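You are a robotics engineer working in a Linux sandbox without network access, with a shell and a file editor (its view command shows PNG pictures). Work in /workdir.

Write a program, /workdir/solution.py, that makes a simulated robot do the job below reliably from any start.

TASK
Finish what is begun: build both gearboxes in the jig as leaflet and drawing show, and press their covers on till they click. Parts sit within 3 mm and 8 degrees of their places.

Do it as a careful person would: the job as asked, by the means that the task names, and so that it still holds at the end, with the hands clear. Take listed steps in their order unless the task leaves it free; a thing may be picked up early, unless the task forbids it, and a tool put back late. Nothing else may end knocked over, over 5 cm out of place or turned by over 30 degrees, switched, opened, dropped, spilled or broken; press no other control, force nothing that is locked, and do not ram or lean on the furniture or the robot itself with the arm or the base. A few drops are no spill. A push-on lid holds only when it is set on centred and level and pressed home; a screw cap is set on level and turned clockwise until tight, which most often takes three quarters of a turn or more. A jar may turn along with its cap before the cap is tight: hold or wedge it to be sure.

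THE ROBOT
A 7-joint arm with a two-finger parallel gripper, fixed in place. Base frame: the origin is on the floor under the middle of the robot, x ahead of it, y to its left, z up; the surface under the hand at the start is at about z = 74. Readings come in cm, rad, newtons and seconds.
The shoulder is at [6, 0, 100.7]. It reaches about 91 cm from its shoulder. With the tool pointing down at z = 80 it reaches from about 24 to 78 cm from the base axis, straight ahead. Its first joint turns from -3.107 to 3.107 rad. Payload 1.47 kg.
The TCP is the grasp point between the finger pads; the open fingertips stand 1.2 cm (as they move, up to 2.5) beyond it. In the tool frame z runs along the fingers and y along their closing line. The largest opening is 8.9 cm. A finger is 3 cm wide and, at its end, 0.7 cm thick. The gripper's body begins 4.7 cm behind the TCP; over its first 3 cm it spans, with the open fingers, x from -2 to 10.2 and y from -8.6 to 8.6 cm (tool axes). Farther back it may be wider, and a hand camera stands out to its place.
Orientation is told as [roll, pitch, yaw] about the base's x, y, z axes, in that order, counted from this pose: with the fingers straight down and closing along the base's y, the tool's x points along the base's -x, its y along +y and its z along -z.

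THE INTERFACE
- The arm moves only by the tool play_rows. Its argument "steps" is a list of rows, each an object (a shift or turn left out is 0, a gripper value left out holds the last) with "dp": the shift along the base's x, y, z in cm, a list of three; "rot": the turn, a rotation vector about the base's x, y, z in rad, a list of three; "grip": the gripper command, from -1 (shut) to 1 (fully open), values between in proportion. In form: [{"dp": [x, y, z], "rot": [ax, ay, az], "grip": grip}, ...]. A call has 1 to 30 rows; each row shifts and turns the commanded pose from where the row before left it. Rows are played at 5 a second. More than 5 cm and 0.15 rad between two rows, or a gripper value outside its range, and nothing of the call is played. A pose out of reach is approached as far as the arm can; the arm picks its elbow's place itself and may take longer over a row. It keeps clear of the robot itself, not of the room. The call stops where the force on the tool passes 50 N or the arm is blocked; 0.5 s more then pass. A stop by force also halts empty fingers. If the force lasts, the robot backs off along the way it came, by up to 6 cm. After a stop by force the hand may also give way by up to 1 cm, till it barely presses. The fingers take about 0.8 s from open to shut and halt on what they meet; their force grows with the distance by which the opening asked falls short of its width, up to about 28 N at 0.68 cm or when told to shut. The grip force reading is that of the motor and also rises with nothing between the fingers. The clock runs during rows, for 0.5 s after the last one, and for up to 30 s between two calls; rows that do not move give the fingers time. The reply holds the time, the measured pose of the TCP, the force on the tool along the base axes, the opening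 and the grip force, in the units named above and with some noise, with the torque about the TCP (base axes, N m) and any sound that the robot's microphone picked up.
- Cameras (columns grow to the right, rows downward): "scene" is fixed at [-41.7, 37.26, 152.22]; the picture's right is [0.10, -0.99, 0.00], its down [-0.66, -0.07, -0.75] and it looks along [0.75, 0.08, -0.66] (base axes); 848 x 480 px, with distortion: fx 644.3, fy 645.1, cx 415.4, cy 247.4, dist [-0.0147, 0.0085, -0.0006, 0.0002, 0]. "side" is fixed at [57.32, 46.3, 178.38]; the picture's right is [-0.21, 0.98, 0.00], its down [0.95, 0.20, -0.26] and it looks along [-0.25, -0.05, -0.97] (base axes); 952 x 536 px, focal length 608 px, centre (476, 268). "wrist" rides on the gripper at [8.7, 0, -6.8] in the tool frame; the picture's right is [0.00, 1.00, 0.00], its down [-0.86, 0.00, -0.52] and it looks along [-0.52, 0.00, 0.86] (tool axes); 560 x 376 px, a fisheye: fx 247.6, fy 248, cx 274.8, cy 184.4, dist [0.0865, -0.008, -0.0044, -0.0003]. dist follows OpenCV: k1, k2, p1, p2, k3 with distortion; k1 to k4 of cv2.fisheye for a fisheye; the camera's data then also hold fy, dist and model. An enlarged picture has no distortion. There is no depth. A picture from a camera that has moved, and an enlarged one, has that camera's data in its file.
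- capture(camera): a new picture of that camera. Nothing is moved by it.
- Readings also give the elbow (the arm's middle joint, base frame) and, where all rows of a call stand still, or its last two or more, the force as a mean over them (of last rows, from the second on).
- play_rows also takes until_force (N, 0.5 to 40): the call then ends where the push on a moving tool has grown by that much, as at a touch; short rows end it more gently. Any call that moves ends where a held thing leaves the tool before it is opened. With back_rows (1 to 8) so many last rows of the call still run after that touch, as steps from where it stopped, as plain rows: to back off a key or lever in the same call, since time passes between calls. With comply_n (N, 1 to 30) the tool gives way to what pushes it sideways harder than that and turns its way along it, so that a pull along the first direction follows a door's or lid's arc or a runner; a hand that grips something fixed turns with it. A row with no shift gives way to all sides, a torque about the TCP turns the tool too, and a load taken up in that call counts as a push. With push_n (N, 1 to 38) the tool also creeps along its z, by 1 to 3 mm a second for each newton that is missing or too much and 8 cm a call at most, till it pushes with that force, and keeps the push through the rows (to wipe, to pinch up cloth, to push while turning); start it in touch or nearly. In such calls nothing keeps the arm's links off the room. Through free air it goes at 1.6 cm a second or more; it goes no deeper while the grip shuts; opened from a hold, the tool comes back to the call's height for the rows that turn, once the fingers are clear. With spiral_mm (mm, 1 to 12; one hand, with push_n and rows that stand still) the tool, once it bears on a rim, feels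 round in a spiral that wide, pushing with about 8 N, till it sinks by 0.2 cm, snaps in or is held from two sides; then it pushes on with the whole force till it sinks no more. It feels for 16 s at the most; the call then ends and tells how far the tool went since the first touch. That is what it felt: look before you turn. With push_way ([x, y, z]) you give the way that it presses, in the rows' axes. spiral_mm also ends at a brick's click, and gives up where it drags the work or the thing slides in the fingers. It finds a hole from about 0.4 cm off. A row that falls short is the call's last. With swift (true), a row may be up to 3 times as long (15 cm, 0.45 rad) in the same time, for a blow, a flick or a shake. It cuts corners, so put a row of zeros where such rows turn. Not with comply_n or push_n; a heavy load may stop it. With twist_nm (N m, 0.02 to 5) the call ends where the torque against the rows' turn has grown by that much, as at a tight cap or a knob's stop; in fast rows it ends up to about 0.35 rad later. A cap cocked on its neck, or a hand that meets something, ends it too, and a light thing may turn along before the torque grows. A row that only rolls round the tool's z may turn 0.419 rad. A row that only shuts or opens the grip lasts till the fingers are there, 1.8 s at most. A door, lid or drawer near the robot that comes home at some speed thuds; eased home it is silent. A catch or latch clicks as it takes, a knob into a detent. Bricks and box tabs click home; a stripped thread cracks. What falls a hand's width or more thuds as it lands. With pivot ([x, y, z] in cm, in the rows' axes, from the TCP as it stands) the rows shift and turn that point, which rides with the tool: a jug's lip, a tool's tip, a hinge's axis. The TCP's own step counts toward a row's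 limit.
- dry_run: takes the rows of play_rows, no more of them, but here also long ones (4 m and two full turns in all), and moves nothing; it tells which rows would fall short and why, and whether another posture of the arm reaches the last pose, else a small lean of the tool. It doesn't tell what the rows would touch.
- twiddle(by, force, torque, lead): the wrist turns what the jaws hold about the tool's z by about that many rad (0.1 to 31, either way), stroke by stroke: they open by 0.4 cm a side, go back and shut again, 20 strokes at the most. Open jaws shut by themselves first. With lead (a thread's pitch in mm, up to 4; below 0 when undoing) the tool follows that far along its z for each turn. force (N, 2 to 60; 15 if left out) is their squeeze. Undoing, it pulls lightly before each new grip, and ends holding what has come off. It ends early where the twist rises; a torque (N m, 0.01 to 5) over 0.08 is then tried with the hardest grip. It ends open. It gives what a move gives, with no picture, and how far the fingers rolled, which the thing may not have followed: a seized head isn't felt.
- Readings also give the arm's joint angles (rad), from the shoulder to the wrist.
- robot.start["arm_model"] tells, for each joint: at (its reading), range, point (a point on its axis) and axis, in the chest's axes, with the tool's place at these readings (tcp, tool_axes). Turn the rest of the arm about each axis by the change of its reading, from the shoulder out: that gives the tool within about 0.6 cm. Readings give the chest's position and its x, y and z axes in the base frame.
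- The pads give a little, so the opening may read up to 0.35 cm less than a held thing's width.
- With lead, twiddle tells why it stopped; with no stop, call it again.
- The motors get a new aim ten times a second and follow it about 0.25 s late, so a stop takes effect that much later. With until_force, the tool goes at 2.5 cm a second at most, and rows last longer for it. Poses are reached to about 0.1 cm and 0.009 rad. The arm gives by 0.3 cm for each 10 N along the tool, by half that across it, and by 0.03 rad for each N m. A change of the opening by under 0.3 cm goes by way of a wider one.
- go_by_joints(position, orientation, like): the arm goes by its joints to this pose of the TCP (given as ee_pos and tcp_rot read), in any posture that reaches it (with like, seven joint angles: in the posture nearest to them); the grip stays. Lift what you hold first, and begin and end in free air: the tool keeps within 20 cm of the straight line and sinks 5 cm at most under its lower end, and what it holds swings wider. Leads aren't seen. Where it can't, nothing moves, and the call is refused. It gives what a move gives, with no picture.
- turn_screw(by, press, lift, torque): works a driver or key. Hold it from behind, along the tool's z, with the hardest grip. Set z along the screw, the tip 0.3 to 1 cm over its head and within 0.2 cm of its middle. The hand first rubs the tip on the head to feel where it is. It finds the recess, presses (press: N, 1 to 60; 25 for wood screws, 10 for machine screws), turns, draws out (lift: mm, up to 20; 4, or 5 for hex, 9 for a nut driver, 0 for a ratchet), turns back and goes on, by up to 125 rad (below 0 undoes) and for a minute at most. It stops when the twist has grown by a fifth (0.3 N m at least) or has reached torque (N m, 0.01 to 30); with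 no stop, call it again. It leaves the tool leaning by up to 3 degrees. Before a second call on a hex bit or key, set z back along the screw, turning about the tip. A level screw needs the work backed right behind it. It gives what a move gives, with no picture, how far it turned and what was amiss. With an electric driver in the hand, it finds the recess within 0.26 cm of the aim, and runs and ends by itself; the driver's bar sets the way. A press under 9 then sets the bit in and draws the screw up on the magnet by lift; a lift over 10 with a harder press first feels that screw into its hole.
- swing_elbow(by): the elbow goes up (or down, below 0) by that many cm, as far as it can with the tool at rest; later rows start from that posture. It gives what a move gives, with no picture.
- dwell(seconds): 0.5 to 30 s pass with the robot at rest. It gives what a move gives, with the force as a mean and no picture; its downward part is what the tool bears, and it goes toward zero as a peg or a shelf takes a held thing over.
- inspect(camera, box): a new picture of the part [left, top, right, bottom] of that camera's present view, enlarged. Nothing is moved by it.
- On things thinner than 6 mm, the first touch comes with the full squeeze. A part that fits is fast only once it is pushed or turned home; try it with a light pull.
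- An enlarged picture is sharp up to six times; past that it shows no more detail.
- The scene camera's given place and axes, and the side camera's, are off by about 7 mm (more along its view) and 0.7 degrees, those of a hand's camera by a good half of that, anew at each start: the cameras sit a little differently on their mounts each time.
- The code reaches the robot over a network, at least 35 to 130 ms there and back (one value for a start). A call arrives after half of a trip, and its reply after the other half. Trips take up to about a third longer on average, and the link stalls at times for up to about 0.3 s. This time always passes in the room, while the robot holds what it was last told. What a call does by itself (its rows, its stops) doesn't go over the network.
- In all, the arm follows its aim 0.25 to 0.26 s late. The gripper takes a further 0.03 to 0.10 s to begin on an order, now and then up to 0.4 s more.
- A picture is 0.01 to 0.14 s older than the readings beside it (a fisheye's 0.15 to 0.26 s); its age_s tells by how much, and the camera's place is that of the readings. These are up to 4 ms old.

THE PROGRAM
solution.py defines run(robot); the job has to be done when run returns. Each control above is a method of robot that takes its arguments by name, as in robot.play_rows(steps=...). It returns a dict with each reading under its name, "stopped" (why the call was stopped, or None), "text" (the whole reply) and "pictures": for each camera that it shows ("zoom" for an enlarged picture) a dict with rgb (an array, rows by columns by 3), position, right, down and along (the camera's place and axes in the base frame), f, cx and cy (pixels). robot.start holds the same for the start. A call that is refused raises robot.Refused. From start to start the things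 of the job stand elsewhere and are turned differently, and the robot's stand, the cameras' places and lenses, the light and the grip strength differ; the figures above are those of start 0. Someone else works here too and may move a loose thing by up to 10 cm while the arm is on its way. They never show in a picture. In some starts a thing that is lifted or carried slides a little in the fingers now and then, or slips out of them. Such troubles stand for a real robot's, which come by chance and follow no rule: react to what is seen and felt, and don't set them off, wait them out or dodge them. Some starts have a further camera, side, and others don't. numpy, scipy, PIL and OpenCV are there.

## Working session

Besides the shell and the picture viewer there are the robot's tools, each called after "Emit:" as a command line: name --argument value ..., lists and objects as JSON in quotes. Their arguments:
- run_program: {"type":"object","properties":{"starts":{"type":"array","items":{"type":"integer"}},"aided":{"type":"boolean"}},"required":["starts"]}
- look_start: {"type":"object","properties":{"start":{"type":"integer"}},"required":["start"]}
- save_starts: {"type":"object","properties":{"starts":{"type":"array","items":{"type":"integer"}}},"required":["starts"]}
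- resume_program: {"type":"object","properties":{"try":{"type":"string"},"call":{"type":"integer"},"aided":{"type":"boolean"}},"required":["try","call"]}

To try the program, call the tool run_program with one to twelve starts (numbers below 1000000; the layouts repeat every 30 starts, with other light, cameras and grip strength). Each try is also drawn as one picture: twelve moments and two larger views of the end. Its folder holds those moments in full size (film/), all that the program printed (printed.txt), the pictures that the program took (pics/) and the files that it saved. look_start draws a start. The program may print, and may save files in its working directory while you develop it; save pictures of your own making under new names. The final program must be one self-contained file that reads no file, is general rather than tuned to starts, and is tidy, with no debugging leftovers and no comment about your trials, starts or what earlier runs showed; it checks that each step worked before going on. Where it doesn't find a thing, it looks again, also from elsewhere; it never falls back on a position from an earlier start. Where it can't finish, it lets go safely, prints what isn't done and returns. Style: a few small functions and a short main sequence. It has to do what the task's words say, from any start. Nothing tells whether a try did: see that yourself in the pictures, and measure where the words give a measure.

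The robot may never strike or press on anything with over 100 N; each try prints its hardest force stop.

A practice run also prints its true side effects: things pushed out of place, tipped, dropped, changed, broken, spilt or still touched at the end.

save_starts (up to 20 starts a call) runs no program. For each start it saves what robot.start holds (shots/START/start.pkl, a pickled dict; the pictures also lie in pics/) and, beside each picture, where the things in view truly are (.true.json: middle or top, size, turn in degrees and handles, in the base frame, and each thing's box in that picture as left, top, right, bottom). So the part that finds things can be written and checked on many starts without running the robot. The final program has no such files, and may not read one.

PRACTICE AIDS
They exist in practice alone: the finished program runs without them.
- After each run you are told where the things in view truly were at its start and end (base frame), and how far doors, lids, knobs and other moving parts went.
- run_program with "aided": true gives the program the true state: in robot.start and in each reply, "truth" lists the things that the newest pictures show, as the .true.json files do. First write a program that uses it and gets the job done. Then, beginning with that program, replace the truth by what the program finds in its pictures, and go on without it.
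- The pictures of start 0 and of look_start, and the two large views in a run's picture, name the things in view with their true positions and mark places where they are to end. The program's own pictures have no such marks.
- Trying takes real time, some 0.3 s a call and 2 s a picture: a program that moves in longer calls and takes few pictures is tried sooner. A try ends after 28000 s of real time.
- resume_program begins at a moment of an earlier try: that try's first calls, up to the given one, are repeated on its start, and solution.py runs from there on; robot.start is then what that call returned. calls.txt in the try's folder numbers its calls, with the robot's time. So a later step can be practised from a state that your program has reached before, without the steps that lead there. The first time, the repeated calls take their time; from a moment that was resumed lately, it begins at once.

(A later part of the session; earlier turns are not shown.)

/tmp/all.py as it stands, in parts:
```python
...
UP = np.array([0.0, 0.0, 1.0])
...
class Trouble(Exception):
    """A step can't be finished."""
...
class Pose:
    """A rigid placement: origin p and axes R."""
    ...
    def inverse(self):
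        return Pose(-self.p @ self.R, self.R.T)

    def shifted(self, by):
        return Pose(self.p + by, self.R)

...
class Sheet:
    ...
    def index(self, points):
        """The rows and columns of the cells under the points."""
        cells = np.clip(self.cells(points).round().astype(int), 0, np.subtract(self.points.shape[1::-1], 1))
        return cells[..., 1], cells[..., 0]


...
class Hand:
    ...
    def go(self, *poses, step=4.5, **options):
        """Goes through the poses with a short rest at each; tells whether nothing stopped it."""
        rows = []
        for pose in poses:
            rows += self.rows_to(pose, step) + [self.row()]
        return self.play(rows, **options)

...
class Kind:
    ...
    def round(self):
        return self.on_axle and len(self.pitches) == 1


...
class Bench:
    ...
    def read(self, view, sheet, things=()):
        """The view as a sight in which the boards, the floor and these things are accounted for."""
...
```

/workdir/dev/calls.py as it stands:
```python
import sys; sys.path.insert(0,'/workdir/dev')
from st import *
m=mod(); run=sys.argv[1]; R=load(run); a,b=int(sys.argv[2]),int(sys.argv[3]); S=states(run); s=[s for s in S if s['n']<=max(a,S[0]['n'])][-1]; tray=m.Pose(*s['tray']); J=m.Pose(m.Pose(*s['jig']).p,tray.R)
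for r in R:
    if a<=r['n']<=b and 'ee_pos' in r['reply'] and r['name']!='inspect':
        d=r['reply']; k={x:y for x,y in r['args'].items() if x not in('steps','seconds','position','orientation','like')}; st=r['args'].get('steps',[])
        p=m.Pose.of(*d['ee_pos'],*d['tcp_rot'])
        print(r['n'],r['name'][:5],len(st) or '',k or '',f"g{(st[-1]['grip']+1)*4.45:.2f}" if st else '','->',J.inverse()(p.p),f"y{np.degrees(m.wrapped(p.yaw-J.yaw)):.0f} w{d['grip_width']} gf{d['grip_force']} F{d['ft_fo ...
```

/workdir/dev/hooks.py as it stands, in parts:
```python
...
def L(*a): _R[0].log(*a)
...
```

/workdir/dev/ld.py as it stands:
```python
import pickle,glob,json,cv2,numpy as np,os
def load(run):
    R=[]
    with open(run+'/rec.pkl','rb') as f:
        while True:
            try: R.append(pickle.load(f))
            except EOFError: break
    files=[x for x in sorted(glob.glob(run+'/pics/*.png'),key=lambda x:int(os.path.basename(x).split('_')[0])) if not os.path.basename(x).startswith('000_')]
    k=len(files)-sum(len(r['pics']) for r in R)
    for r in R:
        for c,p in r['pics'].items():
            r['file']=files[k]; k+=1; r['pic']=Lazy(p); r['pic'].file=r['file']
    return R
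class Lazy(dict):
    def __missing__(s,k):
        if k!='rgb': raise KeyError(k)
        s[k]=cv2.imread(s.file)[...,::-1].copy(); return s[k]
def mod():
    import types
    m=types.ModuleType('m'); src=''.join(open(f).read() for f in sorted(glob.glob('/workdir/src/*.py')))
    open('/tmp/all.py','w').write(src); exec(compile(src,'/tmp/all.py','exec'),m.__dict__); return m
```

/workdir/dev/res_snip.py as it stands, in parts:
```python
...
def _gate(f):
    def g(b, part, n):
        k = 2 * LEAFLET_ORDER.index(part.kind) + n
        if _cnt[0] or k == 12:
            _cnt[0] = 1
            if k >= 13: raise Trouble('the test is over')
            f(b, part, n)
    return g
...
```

```bash
cd /workdir; ls -lt dev | head -20; ls runs/028_start65 runs/027_start65; tail -40 runs/028_start65/log.txt | cut -c1-260
```

```text
total 36588
-rw-r--r-- 1 agent agent      815 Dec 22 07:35 t_cov.py
-rw-r--r-- 1 agent agent     6217 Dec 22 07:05 hooks.py
-rw-r--r-- 1 agent agent      808 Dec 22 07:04 calls.py
-rw-r--r-- 1 agent agent      733 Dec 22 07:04 t_last.py
-rw-r--r-- 1 agent agent     1271 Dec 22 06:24 t_rest.py
-rw-r--r-- 1 agent agent    36728 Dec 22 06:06 res_snip.py
-rw-r--r-- 1 agent agent     1498 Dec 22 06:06 exp_cov.py
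-rw-r--r-- 1 agent agent      844 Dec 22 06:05 t_un.py
-rw-r--r-- 1 agent agent     1550 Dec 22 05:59 t_roll.py
-rw-r--r-- 1 agent agent      946 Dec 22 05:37 exp_rack.py
-rw-r--r-- 1 agent agent     1121 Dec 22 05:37 t_rackx.py
-rw-r--r-- 1 agent agent     1823 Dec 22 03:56 brief.py
-rw-r--r-- 1 agent agent     1313 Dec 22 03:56 exp_fall.py
-rw-r--r-- 1 agent agent      742 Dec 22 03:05 t_lost.py
-rw-r--r-- 1 agent agent     1411 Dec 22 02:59 t_stage.py
-rw-r--r-- 1 agent agent     1914 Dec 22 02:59 resume.py
-rw-r--r-- 1 agent agent      649 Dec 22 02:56 t_pickerr.py
-rw-r--r-- 1 agent agent      834 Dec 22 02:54 t_mot.py
-rw-r--r-- 1 agent agent     1000 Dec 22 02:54 pics.py
runs/027_start65:
calls.txt
film
film.png
ground.npz
log.txt
pics
printed.txt
rec.pkl
solution.py
states.pkl

runs/028_start65:
calls.txt
film
film.png
ground.npz
log.txt
pics
printed.txt
rec.pkl
solution.py
states.pkl
[24 890s]   felt motor 0.53
[33 900s]   housing [-0.03  2.36  0.  ] y0 0.0 err [0.   0.05]
[42 912s]   measure cover [ -5.85 -11.25   0.31] y-100 tilt 2 like 0.82 2s err 0.2 z0.5 t0
[63 949s] OFFSET 0.0
[66 950s]    h0.75 hand dx-0.01 dz0.72 F0.1 cover [-0.03  2.31  3.2 ] t0 half [-0.03  2.31  1.4 ] rack [4.43 1.4 ] moto [-3.92  1.9 ] wheeca [1.17 1.8 ]
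[69 952s]    h0.60 hand dx-0.01 dz0.58 F-0.5 cover [0.04 2.38 3.1 ] t0 half [-0.03  2.31  1.4 ] rack [4.43 1.4 ] moto [-3.92  1.9 ] wheeca [1.17 1.8 ]
[72 953s]    h0.45 hand dx0.07 dz0.38 F0.1 cover [0.04 2.38 2.9 ] t0 half [-0.03  2.31  1.4 ] rack [4.43 1.4 ] moto [-3.92  1.9 ] wheeca [1.17 1.8 ]
[75 954s]    h0.30 hand dx-0.02 dz0.30 F-0.7 cover [-0.03  2.31  2.8 ] t0 half [-0.03  2.31  1.4 ] rack [4.43 1.4 ] moto [-3.85  1.9 ] wheeca [1.32 1.8 ]
[78 956s]    h0.15 hand dx-0.03 dz0.11 F0.5 cover [-0.03  2.31  2.6 ] t0 half [-0.03  2.31  1.5 ] rack [4.43 1.4 ] moto [-3.85  1.9 ] wheeca [1.32 1.9 ]
[81 957s]    h-0.00 hand dx-0.02 dz0.08 F2.6 cover [-0.03  2.31  2.6 ] t0 half [-0.03  2.31  1.4 ] rack [4.43 1.4 ] moto [-3.85  1.9 ] wheeca [1.32 1.8 ]
[88 964s] OFFSET -0.2
[91 965s]    h0.75 hand dx0.06 dz0.77 F-0.1 cover [-0.17  2.45  3.3 ] t0 half [-0.03  2.31  1.4 ] rack [4.43 1.4 ] moto [-3.85  1.9 ] wheeca [1.32 1.8 ]
[94 967s]    h0.60 hand dx0.07 dz0.66 F0.5 cover [-0.17  2.45  3.2 ] t0 half [-0.03  2.31  1.4 ] rack [4.43 1.4 ] moto [-3.85  1.9 ] wheeca [1.32 1.8 ]
[97 968s]    h0.45 hand dx0.07 dz0.43 F-0.2 cover [-0.1   2.38  3.  ] t0 half [-0.03  2.31  1.4 ] rack [4.43 1.4 ] moto [-3.85  1.9 ] wheeca [1.32 1.8 ]
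[100 969s]    h0.30 hand dx-0.05 dz0.33 F-0.4 cover [-0.17  2.31  2.9 ] t0 half [-0.03  2.31  1.4 ] rack [4.43 1.4 ] moto [-3.99  1.9 ] wheeca [1.32 1.8 ]
[103 971s]    h0.15 hand dx-0.03 dz0.22 F-0.4 cover [-0.17  2.31  2.8 ] t0 half [-0.17  2.31  1.4 ] rack [4.29 1.4 ] moto [-4.06  1.9 ] wheeca [1.03 1.8 ]
[106 972s]    h-0.00 hand dx-0.03 dz0.05 F2.0 cover [-0.24  2.38  2.6 ] t0 half [-0.17  2.31  1.4 ] rack [4.29 1.4 ] moto [-4.06  1.9 ] wheeca [1.03 1.8 ]
[112 978s] OFFSET 0.12
[115 979s]    h0.75 hand dx0.01 dz0.77 F-0.3 cover [0.04 2.38 3.3 ] t1 half [-0.17  2.31  1.4 ] rack [4.29 1.4 ] moto [-4.06  1.9 ] wheeca [1.1 1.8]
[118 980s]    h0.60 hand dx0.00 dz0.64 F-0.3 cover [0.04 2.38 3.2 ] t1 half [-0.17  2.31  1.4 ] rack [4.29 1.4 ] moto [-4.06  1.9 ] wheeca [1.1 1.8]
[121 982s]    h0.45 hand dx0.01 dz0.51 F-0.7 cover [0.04 2.38 3.1 ] t1 half [-0.17  2.31  1.4 ] rack [4.29 1.4 ] moto [-4.06  1.9 ] wheeca [1.1 1.8]
[124 983s]    h0.30 hand dx0.02 dz0.30 F0.1 cover [0.04 2.38 2.9 ] t1 half [-0.17  2.31  1.4 ] rack [4.29 1.4 ] moto [-4.06  1.9 ] wheeca [1.1 1.8]
[127 984s]    h0.15 hand dx0.04 dz0.12 F0.0 cover [-0.03  2.31  2.7 ] t1 half [-0.03  2.31  1.4 ] rack [4.64 1.4 ] moto [-3.78  1.9 ] wheeca [1.32 1.8 ]
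[130 986s]    h-0.00 hand dx0.03 dz0.08 F1.2 cover [-0.03  2.31  2.6 ] t0 half [-0.03  2.31  1.4 ] rack [4.64 1.4 ] moto [-3.78  1.9 ] wheeca [1.32 1.8 ]
[138 995s] OFFSET 0.25
[141 996s]    h0.75 hand dx0.00 dz0.77 F-0.7 cover [0.25 2.45 3.3 ] t0 half [-0.03  2.31  1.4 ] rack [4.64 1.4 ] moto [-3.78  1.9 ] wheeca [1.25 1.8 ]
[144 997s]    h0.60 hand dx0.03 dz0.58 F-0.3 cover [0.25 2.45 3.1 ] t0 half [-0.03  2.31  1.4 ] rack [4.64 1.4 ] moto [-3.78  1.9 ] wheeca [1.25 1.8 ]
[147 998s]    h0.45 hand dx0.03 dz0.48 F0.3 cover [0.26 2.31 3.  ] t0 half [-0.03  2.31  1.4 ] rack [4.64 1.4 ] moto [-3.78  1.9 ] wheeca [1.25 1.8 ]
[150 1000s]    h0.30 hand dx0.04 dz0.27 F-0.7 cover [0.26 2.31 2.8 ] t0 half [-0.03  2.31  1.4 ] rack [4.64 1.4 ] moto [-3.78  1.9 ] wheeca [1.25 1.8 ]
[153 1001s]    h0.15 hand dx0.04 dz0.14 F-0.4 cover [0.26 2.31 2.7 ] t0 half [-0.03  2.31  1.4 ] rack [4.64 1.4 ] moto [-3.78  1.9 ] wheeca [1.25 1.8 ]
[156 1002s]    h-0.00 hand dx0.03 dz0.06 F1.5 cover [0.33 2.38 2.6 ] t0 half [-0.03  2.31  1.4 ] rack [4.64 1.4 ] moto [-3.78  1.9 ] wheeca [1.25 1.8 ]
[162 1009s] OFFSET 0.4
[165 1010s]    h0.75 hand dx0.03 dz0.71 F-0.2 cover [0.47 2.38 3.3 ] t0 half [-0.03  2.31  1.4 ] rack [4.64 1.4 ] moto [-3.78  1.9 ] wheeca [1.25 1.8 ]
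[168 1011s]    h0.60 hand dx0.05 dz0.62 F-0.2 cover [0.47 2.38 3.2 ] t0 half [-0.03  2.31  1.4 ] rack [4.64 1.4 ] moto [-3.78  1.9 ] wheeca [1.25 1.8 ]
[171 1012s]    h0.45 hand dx0.01 dz0.35 F-0.6 cover [0.47 2.38 2.9 ] t0 half [-0.03  2.31  1.4 ] rack [4.64 1.4 ] moto [-3.78  1.9 ] wheeca [1.25 1.8 ]
[174 1014s]    h0.30 hand dx0.02 dz0.25 F-1.3 cover [0.47 2.38 2.8 ] t0 half [-0.03  2.31  1.4 ] rack [4.64 1.4 ] moto [-3.78  1.9 ] wheeca [1.25 1.8 ]
[177 1015s]    h0.15 hand dx0.02 dz0.13 F-0.1 cover [0.47 2.38 2.7 ] t0 half [-0.03  2.31  1.4 ] rack [4.64 1.4 ] moto [-3.78  1.9 ] wheeca [1.25 1.8 ]
[180 1016s]    h-0.00 hand dx0.02 dz0.03 F1.3 cover [0.4  2.45 2.6 ] t0 half [0.04 2.24 1.4 ] rack [4.71 1.4 ] moto [-3.7  1.9] wheeca [1.32 1.8 ]
[182 1020s]    # stopped in row 5: the force on the tool changed by as much as was asked; the commanded pose now lies on the row's line, as far along as the tool got  [] [46.63, 26.81, 78.81] 2.58
[185 1024s] end 12
```

```bash
cd /workdir; cat dev/resume.py; cat dev/mk.sh; tail -30 runs/027_start65/log.txt | cut -c1-260
```

```text
"""usage: resume.py RUN CALL FIRST_STEP [N_STEPS]  -> dev/res_snip.py (state at or before CALL; steps counted 0..13)"""
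import sys,base64,zlib; sys.path.insert(0,'/workdir/dev')
from st import *
run,call,first=sys.argv[1],int(sys.argv[2]),int(sys.argv[3]); count=int(sys.argv[4]) if len(sys.argv)>4 else 14
S=states(run); s=[s for s in S if s['n']<=call][-1]; g=np.load(run+'/ground.npz')
s=dict(s); s['ground']=g['ground']; s['on_table']=g['on_table']
blob=base64.b64encode(zlib.compress(pickle.dumps(s),9)).decode(); print('state of call',s['n'],s['kind'],len(blob))
open('dev/res_snip.py','w').write(f'''

def _init(b, hand):
    import base64, zlib, pickle
    s = pickle.loads(zlib.decompress(base64.b64decode("{blob}")))
    P = lambda a: Pose(*a); K = {{k.name: k for k in LEAFLET_ORDER}}
    b.hand = hand; hand.fix = P(s['fix']); b.tray = P(s['tray']); b.jig = P(s['jig']); b.housings = [P(h) for h in s['housings']]
    b.plan = Sheet(b.tray @ Pose.of(20, -2), (130, 60), .1); b.forks = [b.tray @ f for f in FORKS]; b.table_colour = s['colour']
    b.parts = [Part(K[n], P(p), l) for n, p, l in s['parts']]; b.ground = s['ground']; b.on_table = s['on_table']; b.slots = s.get('slots') or [h((6.12, 0, 0)) for h in b.housings]
    np.savez_compressed('ground.npz', ground=b.ground, on_table=b.on_table)
Bench.__init__ = _init
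_cnt = [0]
def _gate(f):
    def g(b, part, n):
        k = 2 * LEAFLET_ORDER.index(part.kind) + n
        if _cnt[0] or k == {first}:
            _cnt[0] = 1
            if k >= {first + count}: raise Trouble('the test is over')
            f(b, part, n)
    return g
install, close = _gate(install), _gate(close)
_run2 = run
def run(robot):
    a = robot.dwell(seconds=.5); a = dict(a); a['pictures'] = robot.capture(camera='wrist')['pictures']
    class W:
        start = a; Refused = robot.Refused
        def __getattr__(s, k): return getattr(robot, k)
    _run2(W())
''')
cd /workdir; cat src/*.py dev/rec.py dev/hooks.py "$@" > solution.py; python3 -c "import solution"
[646 973s]    W 0 [-0.5   2.35  6.43] w3.25 {} [0.1, 0.9, -0.7] half[0.18 2.38 1.4 ] cove[0.18 2.24 2.6 ] rack[5.63 2.32 1.4 ]
[649 975s]    W 0 [-0.37  2.32  7.02] w0.89 {} [0.5, 0.0, -0.2] half[0.18 2.38 1.4 ] cove[0.18 2.24 2.6 ] rack[5.63 2.32 1.4 ]
[652 976s]    W 0 [-0.37  2.25  6.41] w0.89 {} [0.0, 1.3, -0.3] half[0.18 2.38 1.4 ] cove[0.18 2.24 2.6 ] rack[5.63 2.32 1.4 ]
[653 980s]    # stopped in row 14: the force on the tool changed by as much as was asked; the commanded pose now lies on the row's line, as far along as the tool got  ['heard: snap'] [46.39, 26.99, 79.49] 0.7
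[655 980s]    W 0 [-0.38  2.37  5.49] w0.7 {'until_force': 12} [0.9, -0.3, 1.2] half[0.26 2.31 1.4 ] cove[0.26 2.31 2.5 ] rack[5.63 2.32 1.4 ]
[658 981s]    W 0 [-0.47  2.12  7.03] w0.7 {} [0.1, 0.1, 0.1] half[0.26 2.31 1.4 ] cove[0.26 2.31 2.5 ] rack[5.63 2.32 1.4 ]
[658 981s]   pressed ['heard: snap']
[658 981s] install cover 1
[662 988s]   felt rack -0.01
[666 994s]   felt cam wheel 0.02
[670 999s]   felt stop pawl 0.01
[674 1005s]   felt step wheel 0.03
[678 1011s]   felt crown wheel 0.05
[682 1016s]   felt motor 0.58
[691 1026s]   housing [ 0.08 -2.1   0.  ] y0 0.1 err [0.03 0.04]
[700 1038s]   measure cover [  4.52 -15.87   0.41] y-20 tilt 3 like 0.86 2s err 0.1 z0.5 t0
[713 1063s]    W 1 [-0.36 -2.13  5.85] w2.58 {'until_force': 5} [0.2, 0.0, 0.1] half[ 0.05 -2.14  1.4 ] cove[ 0.19 -2.14  3.6 ] rack[ 4.43 -2.14  1.4 ]
[716 1065s]    W 1 [-0.28 -2.04  5.59] w2.58 {} [-0.2, 0.6, 0.6] half[ 0.05 -2.14  1.4 ] cove[ 0.26 -2.07  3.3 ] rack[ 4.43 -2.14  1.4 ]
[719 1067s]    W 1 [-0.33 -2.07  5.65] w2.58 {} [0.2, 0.1, -0.2] half[ 0.05 -2.14  1.4 ] cove[ 0.12 -2.07  3.3 ] rack[ 4.43 -2.14  1.4 ]
[722 1069s]    W 1 [-0.24 -2.11  4.93] w2.58 {'until_force': 5} [-0.7, 0.4, 1.2] half[ 0.19 -2.14  1.4 ] cove[ 0.26 -2.07  2.6 ] rack[ 5.21 -2.07  1.4 ]
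[725 1070s]    W 1 [-0.34 -2.15  4.92] w2.58 {} [0.2, 0.4, -0.4] half[ 0.19 -2.14  1.4 ] cove[ 0.19 -2.14  2.6 ] rack[ 5.21 -2.07  1.4 ]
[728 1072s]    W 1 [-0.34 -2.14  4.91] w3.24 {} [0.0, -0.2, -0.6] half[ 0.19 -2.14  1.4 ] cove[ 0.19 -2.14  2.6 ] rack[ 5.21 -2.07  1.4 ]
[731 1074s]    W 1 [-0.4  -2.09  6.32] w3.24 {} [0.3, 0.3, 0.6] half[ 0.19 -2.14  1.4 ] cove[ 0.19 -2.14  2.6 ] rack[ 5.21 -2.07  1.4 ]
[734 1075s]    W 1 [-0.43 -2.02  7.03] w0.86 {} [0.1, 0.6, -0.3] half[ 0.19 -2.14  1.4 ] cove[ 0.19 -2.14  2.6 ] rack[ 5.21 -2.07  1.4 ]
[737 1077s]    W 1 [-0.42 -2.14  6.47] w0.86 {} [-0.2, -0.4, -0.3] half[ 0.19 -2.14  1.4 ] cove[ 0.19 -2.14  2.6 ] rack[ 5.21 -2.07  1.4 ]
[738 1080s]    # stopped in row 15: the force on the tool changed by as much as was asked; the commanded pose now lies on the row's line, as far along as the tool got  ['heard: snap'] [43.25, 23.83, 79.51] 0.74
[740 1080s]    W 1 [-0.36 -2.09  5.51] w0.74 {'until_force': 12} [0.2, -0.1, 1.8] half[ 0.19 -2.    1.4 ] cove[ 0.19 -2.    2.5 ] rack[ 5.14 -2.    1.4 ]
[743 1082s]    W 1 [-0.5  -2.21  6.91] w0.74 {} [0.1, 0.0, 0.1] half[ 0.19 -2.    1.4 ] cove[ 0.12 -2.07  2.5 ] rack[ 5.14 -2.    1.4 ]
[743 1082s]   pressed ['heard: snap']
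[744 1084s] end 155
```

```bash
cd /workdir; cat src/30_fit.py src/50_plan.py; cat dev/exp_cov.py
```

```text
# ---------------------------------------------------------------- matching shapes to pictures

FLAT, FREE = [0, 1, 5], [0, 1, 2, 3, 4, 5]
FLIP = Pose.of(yaw=np.pi)


class Sight:
    """A view drawn on a sheet, read as how well each cell matches a colour: -1 to 1, or 0 if it can't tell."""

    def __init__(self, view, sheet, table_colour):
        self.eye, self.sheet, self.maps = view.camera.p, sheet, {}
        rgb = view.sample(sheet.points)
        self.tones = np.log(rgb / table_colour * TABLE_TINT + 0.03) @ TONE_AXES
        rays = (sheet.points - self.eye) @ view.camera.R
        above_fingers = rays[..., 1] < 0.07 * rays[..., 2]
        self.seen = above_fingers & ndimage.binary_erosion(rgb.any(2))
        self.free = self.seen.copy()

    def __getitem__(self, colour):
        if colour not in self.maps:
            low, high = np.array(COLOURS[colour], np.float32).T
            margin = (np.minimum(self.tones - low, high - self.tones) / COLOUR_BLUR).min(2)
            self.maps[colour] = np.clip(margin, -np.float32(self.seen), np.float32(self.free))
        return self.maps[colour]

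    def draw(self, shape, pose, border=0):
        """A window on the sheet and, in it, the number (from 1) of the piece that each cell shows."""
        rays = pose(shape.corners) - self.eye
        cells = self.sheet.cells(self.eye + rays * (self.sheet.frame.p[2] - self.eye[2]) / rays[:, 2:])
        size = np.array(self.seen.shape[::-1])
        low = np.clip(cells.min(0) - border, 0, size - 1).astype(int)
        high = np.clip(cells.max(0) + border + 2, low + 1, size).astype(int)
        labels = np.zeros((high - low)[::-1], np.uint8)
        pieces = np.split(((cells - low) * 16).astype(np.int32), shape.splits)
        for piece in np.argsort(-np.linalg.norm(pose(shape.middles) - self.eye, axis=1)):
            cv2.fillConvexPoly(labels, cv2.convexHull(pieces[piece]), int(piece) + 1, cv2.LINE_8, 4)
        return np.s_[low[1]:high[1], low[0]:high[0]], labels

    def account_for(self, shape, pose):
        """Keeps the cells that show this thing from speaking for another."""
        window, labels = self.draw(shape, pose, 4)
        for piece, colour in enumerate(shape.colours, 1):
            shown = ndimage.binary_dilation(labels == piece, iterations=3) & (self[colour][window] > -0.9)
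            self.free[window][shown] = False
        self.maps = {}

    def match(self, shape, pose):
        """The summed match of the cells that the shape covers at this pose."""
        window, labels = self.draw(shape, pose)
        scale = (self.eye[2] - pose.p[2]) / (self.eye[2] - self.sheet.frame.p[2])
        return scale ** 2 * sum(self[colour][window][labels == piece].sum()
                                for piece, colour in enumerate(shape.colours, 1))

    def scan(self, shape, turn, alone=False):
        """The best match of the shape with this turn anywhere on the sheet, and its pose there.

        If the shape is to lie alone, all that is round it and isn't known counts against it.
        """
        pose = self.sheet.frame @ turn
        (rows, columns), labels = self.draw(shape, pose, 8)
        colours = np.array(["", *shape.colours])[labels]
        layers = [(self[colour], colours == colour) for colour in set(shape.colours)]
        if alone:
            layers.append((np.minimum(self["table"], 0) * self.free, rim_of(labels)))
        answer = sum(cv2.filter2D(values, -1, np.float32(mask), borderType=cv2.BORDER_CONSTANT)
                     for values, mask in layers)
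        _, best, _, cell = cv2.minMaxLoc(answer)
        middle = [(span.start + span.stop) // 2 for span in (columns, rows)]
        return best, pose.shifted(self.sheet.pose(cell).p - self.sheet.pose(middle).p)


def rim_of(labels):
    return ndimage.binary_dilation(labels, iterations=7) & ~ndimage.binary_dilation(labels, iterations=3)


def match(sights, shape, pose):
    return sum(sight.match(shape, pose) for sight in sights)


def likeness(sights, shape, pose):
    """About 1 if the colours are right all over the shape and stop at its outline."""
    sums = np.zeros(4)
    for sight in sights:
        window, labels = sight.draw(shape, pose, 8)
        rim = rim_of(labels)
        sums += (sight.match(shape, pose), sight.seen[window][labels > 0].sum(),
                 sight[shape.colours[0]][window][rim].sum(), sight.seen[window][rim].sum())
    return min(sums[0] / (sums[1] + 100), 0.3 - sums[2] / (sums[3] + 100))


def fit(sights, shape, pose, freedoms, reach, trials):
    """The match and the pose nearby at which the shape matches the sights best."""
    scale = np.eye(6)[freedoms] * np.r_[1, 1, 1, [1 / shape.radius] * 3]

    def misfit(x):
        trial = pose.nudged(x @ scale)
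        return -match(sights, shape, trial) if -0.5 < trial.p[2] - TABLE_Z < 4.5 else 1e9

    simplex = np.vstack([np.zeros(len(scale)), reach * np.eye(len(scale))])
    result = minimize(misfit, simplex[0], method="Nelder-Mead",
                      options=dict(initial_simplex=simplex, maxfev=trials, xatol=0.004, fatol=np.inf))
    return -result.fun, pose.nudged(result.x @ scale)


def best_fit(sights, shape, guesses, freedoms):
    """Fits ever fewer of the guesses ever more finely."""
    fits = [(match(sights, shape, pose), pose) for pose in guesses]
    for keep, reach, trials in ((len(freedoms) ** 2, 0.3, 15), (3, -0.2, 30), (1, 0.1, 40), (1, -0.05, 40)):
        fits = sorted(fits, key=lambda pair: -pair[0])[:keep]
        fits = [fit(sights, shape, pose, freedoms, reach, trials * len(freedoms)) for _, pose in fits]
    return fits[0][1]


def turns(rolls=(0,), pitches=(0,), step=20):
    """All the ways to lie with these rolls and pitches (in degrees)."""
    return [Pose.of(roll=roll, yaw=yaw) @ Pose.of(pitch=pitch)
            for roll, pitch, yaw in np.radians(box(rolls, pitches, range(0, 360, step)))]


def spot(sights, shape, ways, height):
    """Where, in views from afar, the shape most likely is; None if nothing is like it."""
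    best, pose = max((sight.scan(shape, way.shifted((height - sight.sheet.frame.p[2]) * UP), alone=True)
                      for sight in sights for way in ways), key=lambda pair: pair[0])
    return best_fit(sights, shape, [pose, pose @ FLIP], FLAT) if best > 10 else None


def account_for(sights, shape, pose):
    for sight in sights:
        sight.account_for(shape, pose)


def shift_to_edges(views, strips, edges, shifts):
    """Of the shifts along the strips, the one that lays these edges on the sharpest steps in the pictures."""
    contrast = 0
    for view, strip in itertools.product(views, strips):
        shade = view.sample(strip.points).mean(2)
        slope = np.abs(ndimage.gaussian_filter(np.log(shade + 8), (6, 2), order=(0, 1)))
        slope = (np.sqrt(slope) * (ndimage.minimum_filter(shade, 25) > 0)).mean(0)
        places = strip.corner[0] + strip.step * np.arange(len(slope))
        contrast += np.interp(np.add.outer(shifts, np.ravel(edges)), places, slope).sum(1)
    return shifts[contrast.argmax()]


def by_edges(views, housing):
    """The housing's pose, shifted to where the pictures show the edges of its walls and notches."""
    across = Sheet(housing @ Pose.of(-0.3, 0, JIG_TOP, yaw=np.pi / 2), (3.2, 4.4), 0.01)
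    y = shift_to_edges(views, [across], np.outer((1, -1), (0.8, 1.15, 1.3)), np.arange(-0.12, 0.12, 0.005))
    walls = [Sheet(housing @ Pose.of(0, y + side, JIG_TOP), (5, 0.24), 0.01) for side in (-0.97, 0.97)]
    notches = np.add.outer([kind.seat[0] for kind in LEAFLET_ORDER if kind.on_axle], (-NOTCH / 2, NOTCH / 2))
    return housing @ Pose.of(shift_to_edges(views, walls, notches, np.arange(-0.15, 0.33, 0.005)), y)


# ---------------------------------------------------------------- choosing how to grip

APPROACH_GAP, RELEASE_GAP, SQUEEZE = 1.0, 0.6, 0.5
RELEASE_Z = TABLE_Z + JIG_TOP + 0.12
PITCHES = np.radians(range(-55, 56, 5))


@dataclass
class Move:
    """Where the fingertips take a part and let it go, how wide it is there, and where it is to end."""
    pick: Pose
    release: Pose
    width: float
    goal: Pose
    rough: bool = False    # the part may turn in the fingers as they shut


def tool_at(tips, width):
    return tips.backed(tip_depth(max(width, 1.6)))


def room(bench, tips, width, gap, heights):
    """How far the hand is above things with its tips there; very negative if it can't get there."""
    if not in_reach(tool_at(tips, width)):
        return -np.inf
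    return bench.headroom(tips(hand_points(width + gap, width)), heights)


def direct_move(bench, part, seat, tips, width):
    """The move straight to the seat with the fingertips at this point of the part, if there is room for it."""
    def twist(hold):
        return sum(abs(wrist_yaw(end @ hold) - wrist_yaw(bench.tray)) for end in (part.pose, seat))

    heights = bench.relief(part)
    for hold in sorted((Pose(tips), Pose(tips) @ FLIP), key=twist):
        pick, release = part.pose @ hold, seat @ hold
        release = release.at_height(max(release.p[2], RELEASE_Z))
        if (room(bench, pick, width, APPROACH_GAP, heights) > 0.05
                and room(bench, release, width, RELEASE_GAP, bench.ground) > 0.05):
            return Move(pick, release, width, seat)
    return None


def seating_move(bench, part, seat):
    """The move to the seat in the part's usual grip, if it lies level."""
    kind = part.kind
    return direct_move(bench, part, seat, kind.tips, kind.width) if tilt(kind, part.pose) < 0.1 else None


def squaring_move(bench, part, seat):
    """The move that takes a wheel off the edges of its notches, by the top of its disc, and sets it square in."""
    disc, lying = part.kind.shape.pieces[0], seat.inverse() @ part.pose
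    middle, on_both_ends = disc.mean(0), tilt(part.kind, lying) < 0.07
    x = lying(middle if on_both_ends else (0, -np.sign(lying.R[2, 1]), 0))[0]
    part.pose = seat @ Pose((x, lying(middle)[1] - middle[1], 0.2 if on_both_ends else 0.08))
    goal = seat.at_height(part.pose.p[2] + 0.15)
    moves = (direct_move(bench, part, goal, (x, middle[1], 0.36), np.ptp(disc[:, 1])) for x in (1.25, 1.45))
    return next(filter(None, moves), None)


def pinches(part, cloud, axes, pitches, rough):
    """The cost, the tips' pose and the width of each way to pinch the part along one of these axes."""
    stride = max(0.2, part.kind.shape.radius / 10)
    for axis, pitch in itertools.product(axes, np.radians(pitches)):
        ahead = np.cross(axis, UP) / np.hypot(*axis[:2])
        frame = Pose(part.pose.p, np.c_[ahead, axis, np.cross(ahead, axis)]) @ Pose.of(pitch=pitch)
        x, y, z = (frame.inverse() @ part.pose)(cloud).T
        shifts, tips = np.arange(x.min() - 1.2, x.max() + 1.2, stride), np.arange(z.min(), z.max(), 0.1)
        for shift, tip in itertools.product(shifts, tips):
            inside = np.minimum(1.5 - np.abs(x - shift), z - tip)
            if inside.max() <= 0.15:
                continue
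            low, high = y[inside > -0.1].min(), y[inside > -0.1].max()
            depth = min(inside[y < low + 0.02].max(), inside[y > high - 0.02].max()) + rough * inside.max() / 2
            if depth > 0.15 - 0.1 * rough and high - low < 7:
                thin = high - low < 0.6 and not rough
                cost = 3 * max(0, 0.5 - depth) + 0.3 * abs(pitch) + 0.1 * abs(shift) + 0.4 * thin
                yield cost, frame @ Pose((shift, (low + high) / 2, tip)), high - low


def clear_place(bench, part, heights):
    """The nearest place on the bare table, in easy reach, with room all round the part."""
    space = ndimage.distance_transform_edt(bench.on_table & (heights <= TABLE_Z)) * bench.plan.step
    points = bench.plan.points
    span = np.linalg.norm(points - SHOULDER, axis=2)
    costs = (np.linalg.norm(points - part.pose.p, axis=2) + 10 * np.maximum(0, part.kind.shape.radius + 4 - space)
             + 99 * ((span < 45) | (span > 65) | (bench.tray.inverse()(points)[..., 1] > CORRIDOR_Y)))
    return points.reshape(-1, 3)[costs.argmin()]


def fork_set_downs(bench, cloud, hold, width, heights, forks, pitch):
    """The drop and the tips' pose for each way to set the held wheel or pawl into a fork, at this pitch of the hand."""
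    axis = (Pose.of(pitch=pitch) @ hold).R[:, 1]
    for fork in forks if abs(axis[2]) < 0.12 else []:
        turned = Pose.of(pitch=pitch, yaw=fork.yaw - np.arctan2(-axis[0], axis[1]))
        tips = turned.shifted(fork.p - turned(hold.p))
        foot = (tips @ hold)(cloud)[:, 2].min() - TABLE_Z - TRAY_TOP
        drop = max(0.05, -foot, 0.1 - room(bench, tips, width, RELEASE_GAP, heights))
        if drop < 0.3:
            yield drop, tips.shifted(drop * UP)


def table_set_downs(bench, part, cloud, hold, width, heights, place, pitch):
    """The same for setting the held part down at the place."""
    for yaw in ((part.pose @ hold.inverse()).yaw, bearing(Pose(place)) - np.pi):
        turned = Pose.of(pitch=pitch, yaw=yaw)
        tips = turned.shifted(place - turned(hold.p) * (1, 1, 0) - ((turned @ hold)(cloud)[:, 2].min() - 0.05) * UP)
        drop = max(0, 0.1 - room(bench, tips, width, RELEASE_GAP, heights))
        if drop < 0.6:
            yield drop, tips.shifted(drop * UP)


def set_downs(bench, part, cloud, hold, width, heights, place, forks, budget):
    """The cost and the tips' pose for setting the held part down as level as can be: in a fork, and at the place."""
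    ends = {pitch: Pose(R=Pose.of(pitch=pitch).R @ hold.R) for pitch in PITCHES}
    costs = sorted((tilt(part.kind, end) - 0.3 * end(cloud)[:, 2].min() + 0.15 * abs(pitch), pitch)
                   for pitch, end in ends.items())
    table_costs = [(2 * (cost + part.kind.on_axle), pitch) for cost, pitch in costs]
    in_fork = ((cost + drop, tips) for cost, pitch in costs if cost < budget
               for drop, tips in fork_set_downs(bench, cloud, hold, width, heights, forks, pitch))
    on_table = ((cost + drop, tips) for cost, pitch in table_costs if cost < budget
                for drop, tips in table_set_downs(bench, part, cloud, hold, width, heights, place, pitch))
    return [*itertools.islice(in_fork, 1), *itertools.islice(on_table, 1)]


def staging_move(bench, part, attempt):
    """The best move that brings an awkward part to where, and nearer to how, its usual grip needs it.

    With each attempt the choice is left more to chance, so that a grip that fails isn't tried for ever.
    """
    shape, heights, chance = part.kind.shape, bench.relief(part), np.random.default_rng(attempt).random
    cloud = np.vstack([filled(piece, shape.radius / 12) for piece in shape.pieces])
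    place, best = clear_place(bench, part, heights), (np.inf, None)
    forks = [fork @ flip for fork in sorted(bench.forks, key=lambda fork: np.linalg.norm(fork.p - part.pose.p))
             if part.kind.on_axle and heights[bench.plan.index(fork.p)] < fork.p[2] for flip in (Pose(), FLIP)]
    own_axes = [axis for axis in (*part.pose.R.T, *-part.pose.R.T) if abs(axis[2]) < 0.3]
    any_axes = [(bench.tray @ way).R[:, 1] for way in turns(step=15)]
    for rough, axes, pitches, homes in ((False, own_axes, (0, -15, 15, -30, 30, -45, 45, -55, 55), forks[:4]),
                                        (True, any_axes, (0, -25, 25), [])):
        ways = [(cost + 0.1 * attempt * chance(), *rest) for cost, *rest in pinches(part, cloud, axes, pitches, rough)]
        for cost, pick, width in sorted(ways, key=lambda way: way[0]):
            if cost < best[0] and room(bench, pick, width, APPROACH_GAP, heights) > 0.05:
                hold = pick.inverse() @ part.pose
                for extra, release in set_downs(bench, part, cloud, hold, width, heights, place, homes, best[0] - cost):
                    if cost + extra < best[0]:
                        best = (cost + extra, Move(pick, release, width, release @ hold, rough))
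        if best[1]:
            return best[1]
    return None

_OFFS = OFFS
def _tr(b, n):
    J = Pose(b.jig.p, b.tray.R).inverse(); T = {}
    for cam in ('wrist', 'scene'):
        for t in b.hand.robot.capture(camera=cam).get('truth', []):
            p = J(t['centre'])
            if abs(p[0]) < 8 and abs(p[1] - (2.2, -2.2)[n]) < 1: T[t['name'].split()[-1][:4] + t['name'][:2] * ('wheel' in t['name'])] = (p, t['tilt'])
    return T
_W = {}
_lay = lay_in
def lay_in(hand, kind, move, release):
    if kind is not COVER: return _lay(hand, kind, move, release)
    b, n, way = _W['b'], _W['n'], move.goal.R[:, 0]
    hand.settle(release.shifted(1.0 * UP), 0.04)
    T = _tr(b, n); hx = b.tray.inverse()(hand.pose.p)[0]; inhand = T['cove'][0][0] - hx
    for d in _OFFS:
        T = _tr(b, n); goal = release.shifted((T['half'][0][0] + d - inhand - b.tray.inverse()(release.p)[0]) * way)
        hand.settle(goal.shifted(0.9 * UP), 0.04); L('OFFSET', d)
        for h in np.arange(0.75, -0.01, -0.15):
            ok = hand.go(goal.shifted(h * UP), step=0.15, until_force=5); T = _tr(b, n)
            L(f"   h{h:.2f} hand dx{(hand.pose.p - goal.p) @ way:.2f} dz{hand.pose.p[2] - goal.p[2]:.2f} F{hand.reading['ft_force'][2]} cover {T['cove'][0]} t{T['cove'][1]} half {T['half'][0]}", *[f"{k} {T[k][0][[0, 2]]}" for k in ('rack', 'moto', 'wheeca') if k in T])
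            if not ok: break
        hand.go(hand.aim.at_height(goal.p[2] + 1.0), step=0.3)
    raise Trouble('the test is over')
_wrap(_G, 'close', before=lambda b, part, n: _W.update(b=b, n=n))
```

```bash
cd /workdir; sed -n 750,760p runs/031_start72/calls.txt | cut -c1-200; python3 dev/resume.py runs/031_start72 753 13 1; python3 - <<'EOF'
import sys; sys.path.insert(0,'dev')
from st import *
R=load('runs/031_start72')
calls=[r['args'] for r in R if 754<=r['n']<=758]
open('dev/exp_rep.py','w').write('''
_CALLS = %r
def _tr(b, n):
    J = Pose(b.jig.p, b.tray.R).inverse(); T = {}; y = J(b.housings[n].p)[1]
    for cam in ('wrist', 'scene'):
        for t in b.hand.robot.capture(camera=cam).get('truth', []):
            p = J(t['centre'])
            if abs(p[0]) < 14 and abs(p[1] - y) < 1.2: T[t['name'].split()[-1][:4] + t['name'][:2] * ('wheel' in t['name'])] = p
    return T
def _go(b, part, n):
    for c in _CALLS:
        r = b.hand.robot.play_rows(**c); T = _tr(b, n)
        L(r['ee_pos'], r['ft_force'], *[f"{k} {T[k]}" for k in ('cove', 'half', 'rack', 'wheeca') if k in T])
    b.hand.reading = r; b.hand.opening = 3.2
    raise Trouble('the test is over')
close = _gate(_go)
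''' % calls)
EOF
bash dev/mk.sh dev/res_snip.py dev/exp_rep.py
```

```text
750 1197.0 s play_rows
751 1198.1 s play_rows
752 1199.5 s play_rows
753 1201.0 s play_rows
754 1202.4 s play_rows
755 1203.4 s play_rows
756 1204.9 s play_rows
757 1206.3 s play_rows
758 1207.8 s play_rows
759 1207.9 s capture
760 1208.0 s capture
state of call 739 carry 39752
```

Emit:
resume_program --try "031_start72" --call 753 --aided true

```text
start 72: the program ran to its end; ended at 1207 s after 18 calls; force stops 0; side effects: none; picture: runs/032_start72/film.png
truly, at the start (base frame, cm): housing half middle [50.1, 30.2, 75.4], turned -45.0 degrees; can motor middle [15.3, 48.7, 74.8], turned -70.0 degrees; crown wheel middle [33.0, 52.7, 75.6], turned -45.0 degrees; stop pawl middle [36.1, 49.6, 75.5], turned -45.0 degrees; step wheel middle [39.3, 46.4, 75.6], turned -45.0 degrees; cam wheel middle [42.4, 43.3, 75.6], turned -45.0 degrees; slide rack middle [55.6, 17.2, 74.3], turned 159.0 degrees; housing half middle [47.0, 27.1, 75.4], turned -45.0 degrees; can motor middle [15.4, 37.0, 74.8], turned -4.0 degrees; crown wheel middle [29.5, 49.1, 75.6], turned -45.0 degrees; stop pawl middle [32.6, 46.0, 75.5], turned -45.0 degrees; step wheel middle [35.7, 42.9, 75.6], turned -45.0 degrees; cam wheel middle [38.8, 39.8, 75.6], turned -45.0 degrees; slide rack middle [50.9, 3.9, 74.3], turned 25.0 degrees; housing cover middle [42.1, 15.0, 74.5], turned 99.0 degrees; housing cover middle [79.0, 5.3, 74.5], turned 29.0 degrees
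truly, at the end (base frame, cm): housing half middle [50.2, 30.2, 75.4], turned -45.0 degrees; can motor middle [44.6, 29.7, 75.9], turned -46.0 degrees; crown wheel middle [49.1, 31.4, 75.8], turned -45.0 degrees; stop pawl middle [48.1, 26.3, 76.0], turned -37.0 degrees; step wheel middle [49.8, 30.7, 75.8], turned -44.0 degrees; cam wheel middle [51.1, 29.3, 75.8], turned -45.0 degrees; slide rack middle [53.2, 20.8, 74.8], turned -43.0 degrees; housing half middle [47.2, 27.0, 75.4], turned -45.0 degrees; can motor middle [47.6, 32.9, 75.9], turned -44.0 degrees; crown wheel middle [46.8, 27.5, 75.8], turned 135.0 degrees; stop pawl middle [50.4, 30.1, 75.7], turned -45.0 degrees; step wheel middle [46.2, 28.1, 76.1], turned -31.0 degrees; cam wheel middle [49.2, 24.9, 76.1], turned 135.0 degrees; slide rack middle [53.3, 27.3, 75.4], turned -46.0 degrees; housing cover middle [50.2, 30.2, 76.5], turned -45.0 degrees; housing cover middle [47.2, 26.9, 76.7], turned -45.0 degrees
Stopped, as the test is over. Not done: cover 2
```

```bash
cd /workdir; cat runs/032_start72/log.txt | cut -c1-230; python3 dev/calls.py runs/032_start72 0 18 2>&1 | tail -3
```

```text
[3 1198s] [46.93, 27.17, 79.14] [-0.5, -0.8, -0.5] cove [ 0.45 -2.07  2.8 ] half [ 0.1  -2.15  1.4 ] rack [ 8.87 -2.14  0.8 ] wheeca [ 2.93 -2.14  2.1 ]
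[6 1200s] [46.77, 27.38, 79.14] [-0.6, 0.3, 0.0] cove [ 0.31 -2.08  2.8 ] half [ 0.24 -2.    1.4 ] rack [ 8.87 -2.14  0.8 ] wheeca [ 3.14 -2.07  2.1 ]
[7 1202s]    # stopped in row 4: the force on the tool changed by as much as was asked; the commanded pose now lies on the row's line, as far along as the tool got  [] [46.82, 27.37, 79.0] 2.63
[9 1202s] [46.82, 27.37, 79.0] [-0.3, 0.0, 1.1] cove [ 0.31 -2.08  2.7 ] half [ 0.24 -2.    1.4 ] rack [ 8.87 -2.14  0.8 ] wheeca [ 3.14 -2.07  2.1 ]
[12 1203s] [46.82, 27.37, 79.0] [0.4, 0.7, 0.4] cove [ 0.31 -2.08  2.7 ] half [ 0.24 -2.    1.4 ] rack [ 8.87 -2.14  0.8 ] wheeca [ 3.14 -2.07  2.1 ]
[15 1205s] [46.87, 27.34, 80.45] [-0.2, -0.1, -0.2] cove [ 0.31 -2.08  2.7 ] half [ 0.24 -2.    1.4 ] rack [ 8.87 -2.14  0.8 ] wheeca [ 3.14 -2.07  2.1 ]
[16 1207s] end 3
    with open(run+'/states.pkl','rb') as f:
         ~~~~^^^^^^^^^^^^^^^^^^^^^^^^
FileNotFoundError: [Errno 2] No such file or directory: 'runs/032_start72/states.pkl'
```

```bash
cd /workdir; python3 - <<'EOF'
s=open('dev/exp_rep.py').read()
s=s[:s.index('def _go')]+'''
def _show(b, n, *a):
    T = _tr(b, n); r = b.hand.reading
    L(*a, Pose(b.jig.p, b.tray.R).inverse()(r['ee_pos']), r['ft_force'], *[f"{k} {T[k]}" for k in ('cove', 'half', 'rack', 'wheeca', 'moto') if k in T])
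def _go(b, part, n):
    h = b.hand; h.opening = 2.1; _show(b, n, 'start')
    for k in range(8):
        h.go(h.aim.shifted(-0.1 * UP), until_force=4); _show(b, n, k)
    h.opening = 3.2
    raise Trouble('the test is over')
close = _gate(_go)
'''
open('dev/exp_rep.py','w').write(s)
EOF
bash dev/mk.sh dev/res_snip.py dev/exp_rep.py; python3 - <<'EOF'
import sys; sys.path.insert(0,'/workdir/dev')
from st import *
for r in load('/workdir/runs/031_start72'):
    if 752<=r['n']<=756: print(r['n'],r['reply']['ee_pos'],r['reply']['time'],[np.round(s['dp'],2).tolist() for s in r['args']['steps']])
for r in load('/workdir/runs/032_start72')[:4]: print(r['n'],r['name'],r['reply'].get('ee_pos'),r['reply'].get('time'))
EOF
```

```text
752 [46.83, 27.33, 79.58] 1199.5 [[0.02, 0.02, -0.08], [0.0, 0.0, -0.2], [0.0, 0.0, 0.0], [0.0, 0.0, 0.0]]
753 [46.85, 27.38, 79.65] 1201.0 [[0.0, 0.02, 0.22], [0.0, 0.0, -0.2], [0.0, 0.0, 0.0], [0.0, 0.0, 0.0]]
754 [46.85, 27.36, 79.18] 1202.4 [[0.0, 0.0, -0.15], [0.0, 0.0, -0.15], [0.0, 0.0, -0.15], [0.0, 0.0, 0.0]]
755 [46.7, 27.52, 79.19] 1203.4 [[-0.12, 0.12, 0.0], [0.0, 0.0, 0.0]]
756 [46.73, 27.51, 78.95] 1204.9 [[0.0, 0.0, -0.12], [0.0, 0.0, -0.12], [0.0, 0.0, -0.12], [0.0, 0.0, 0.0]]
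1 play_rows [46.93, 27.17, 79.14] 1198.3
2 capture None None
3 capture None None
4 play_rows [46.77, 27.38, 79.14] 1199.7
```

Emit:
resume_program --try "031_start72" --call 753 --aided true

```text
start 72: the program ran to its end; ended at 1213 s after 32 calls; force stops 0; side effects: none; picture: runs/033_start72/film.png
truly, at the start (base frame, cm): housing half middle [50.1, 30.2, 75.4], turned -45.0 degrees; can motor middle [15.3, 48.7, 74.8], turned -70.0 degrees; crown wheel middle [33.0, 52.7, 75.6], turned -45.0 degrees; stop pawl middle [36.1, 49.6, 75.5], turned -45.0 degrees; step wheel middle [39.3, 46.4, 75.6], turned -45.0 degrees; cam wheel middle [42.4, 43.3, 75.6], turned -45.0 degrees; slide rack middle [55.6, 17.2, 74.3], turned 159.0 degrees; housing half middle [47.0, 27.1, 75.4], turned -45.0 degrees; can motor middle [15.4, 37.0, 74.8], turned -4.0 degrees; crown wheel middle [29.5, 49.1, 75.6], turned -45.0 degrees; stop pawl middle [32.6, 46.0, 75.5], turned -45.0 degrees; step wheel middle [35.7, 42.9, 75.6], turned -45.0 degrees; cam wheel middle [38.8, 39.8, 75.6], turned -45.0 degrees; slide rack middle [50.9, 3.9, 74.3], turned 25.0 degrees; housing cover middle [42.1, 15.0, 74.5], turned 99.0 degrees; housing cover middle [79.0, 5.3, 74.5], turned 29.0 degrees
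truly, at the end (base frame, cm): housing half middle [50.2, 30.2, 75.4], turned -45.0 degrees; can motor middle [44.3, 29.8, 75.9], turned -46.0 degrees; slide rack middle [53.2, 20.8, 74.8], turned -43.0 degrees; housing half middle [47.0, 27.0, 75.4], turned -46.0 degrees; slide rack middle [53.3, 27.3, 75.4], turned -46.0 degrees; housing cover middle [50.2, 30.2, 76.5], turned -45.0 degrees; housing cover middle [47.4, 26.8, 76.7], turned -45.0 degrees; gearbox drawing middle [80.8, 35.4, 87.3], turned -47.0 degrees; gearbox leaflet middle [44.4, 62.9, 87.3], turned -50.0 degrees
Stopped, as the test is over. Not done: cover 2
```

```bash
cd /workdir; cat runs/033_start72/log.txt | cut -c1-230
```

```text
[2 1197s] start [-0.08 -2.08  5.62] [0.6, -0.2, 0.0] cove [ 0.45 -2.07  3.3 ] half [ 0.1  -2.15  1.4 ] rack [ 8.87 -2.14  0.8 ] moto [-3.79 -2.08  1.9 ]
[5 1198s] 0 [-0.07 -2.06  5.48] [-0.5, -0.8, -0.5] cove [ 0.45 -2.07  3.2 ] half [ 0.1  -2.15  1.4 ] rack [ 8.87 -2.14  0.8 ] moto [-3.79 -2.08  1.9 ]
[8 1200s] 1 [-0.1  -2.08  5.39] [-0.6, 0.3, 0.0] cove [ 0.45 -2.07  3.1 ] half [ 0.1  -2.15  1.4 ] rack [ 8.87 -2.14  0.8 ] moto [-3.79 -2.08  1.9 ]
[11 1201s] 2 [-0.08 -2.05  5.29] [-0.2, 0.0, 0.6] cove [ 0.45 -2.07  3.  ] half [ 0.1  -2.15  1.4 ] rack [ 8.87 -2.14  0.8 ] moto [-3.79 -2.08  1.9 ]
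[14 1202s] 3 [-0.08 -2.04  5.19] [0.3, -0.1, 0.5] cove [ 0.45 -2.07  2.9 ] half [ 0.1  -2.15  1.4 ] rack [ 8.87 -2.14  0.8 ] moto [-3.79 -2.08  1.9 ]
[17 1204s] 4 [-0.08 -2.03  5.06] [0.1, 0.6, 0.5] cove [ 0.52 -2.    2.7 ] half [ 0.1  -2.15  1.4 ] rack [ 8.87 -2.14  0.8 ] moto [-3.79 -2.08  1.9 ]
[20 1205s] 5 [-0.08 -2.04  4.96] [0.6, -0.4, 1.0] cove [ 0.52 -2.    2.7 ] half [ 0.1  -2.15  1.4 ] rack [ 8.87 -2.14  0.8 ] moto [-3.79 -2.08  1.8 ]
[23 1206s] 6 [-0.08 -2.04  4.96] [-0.8, 0.3, 3.0] cove [ 0.52 -2.    2.7 ] half [ 0.1  -2.15  1.4 ] rack [ 8.87 -2.14  0.8 ] moto [-3.79 -2.08  1.8 ]
[26 1208s] 7 [-0.07 -2.02  4.96] [-1.8, -0.3, 4.3] cove [ 0.52 -2.    2.7 ] half [ 0.1  -2.15  1.4 ] rack [ 8.87 -2.14  0.8 ] moto [-3.79 -2.08  1.8 ]
[27 1209s]    # stopped in row 3: the force on the tool changed by as much as was asked; the commanded pose now lies on the row's line, as far along as the tool got  [] [47.01, 27.22, 78.53] 2.63
[30 1213s] end 2
```

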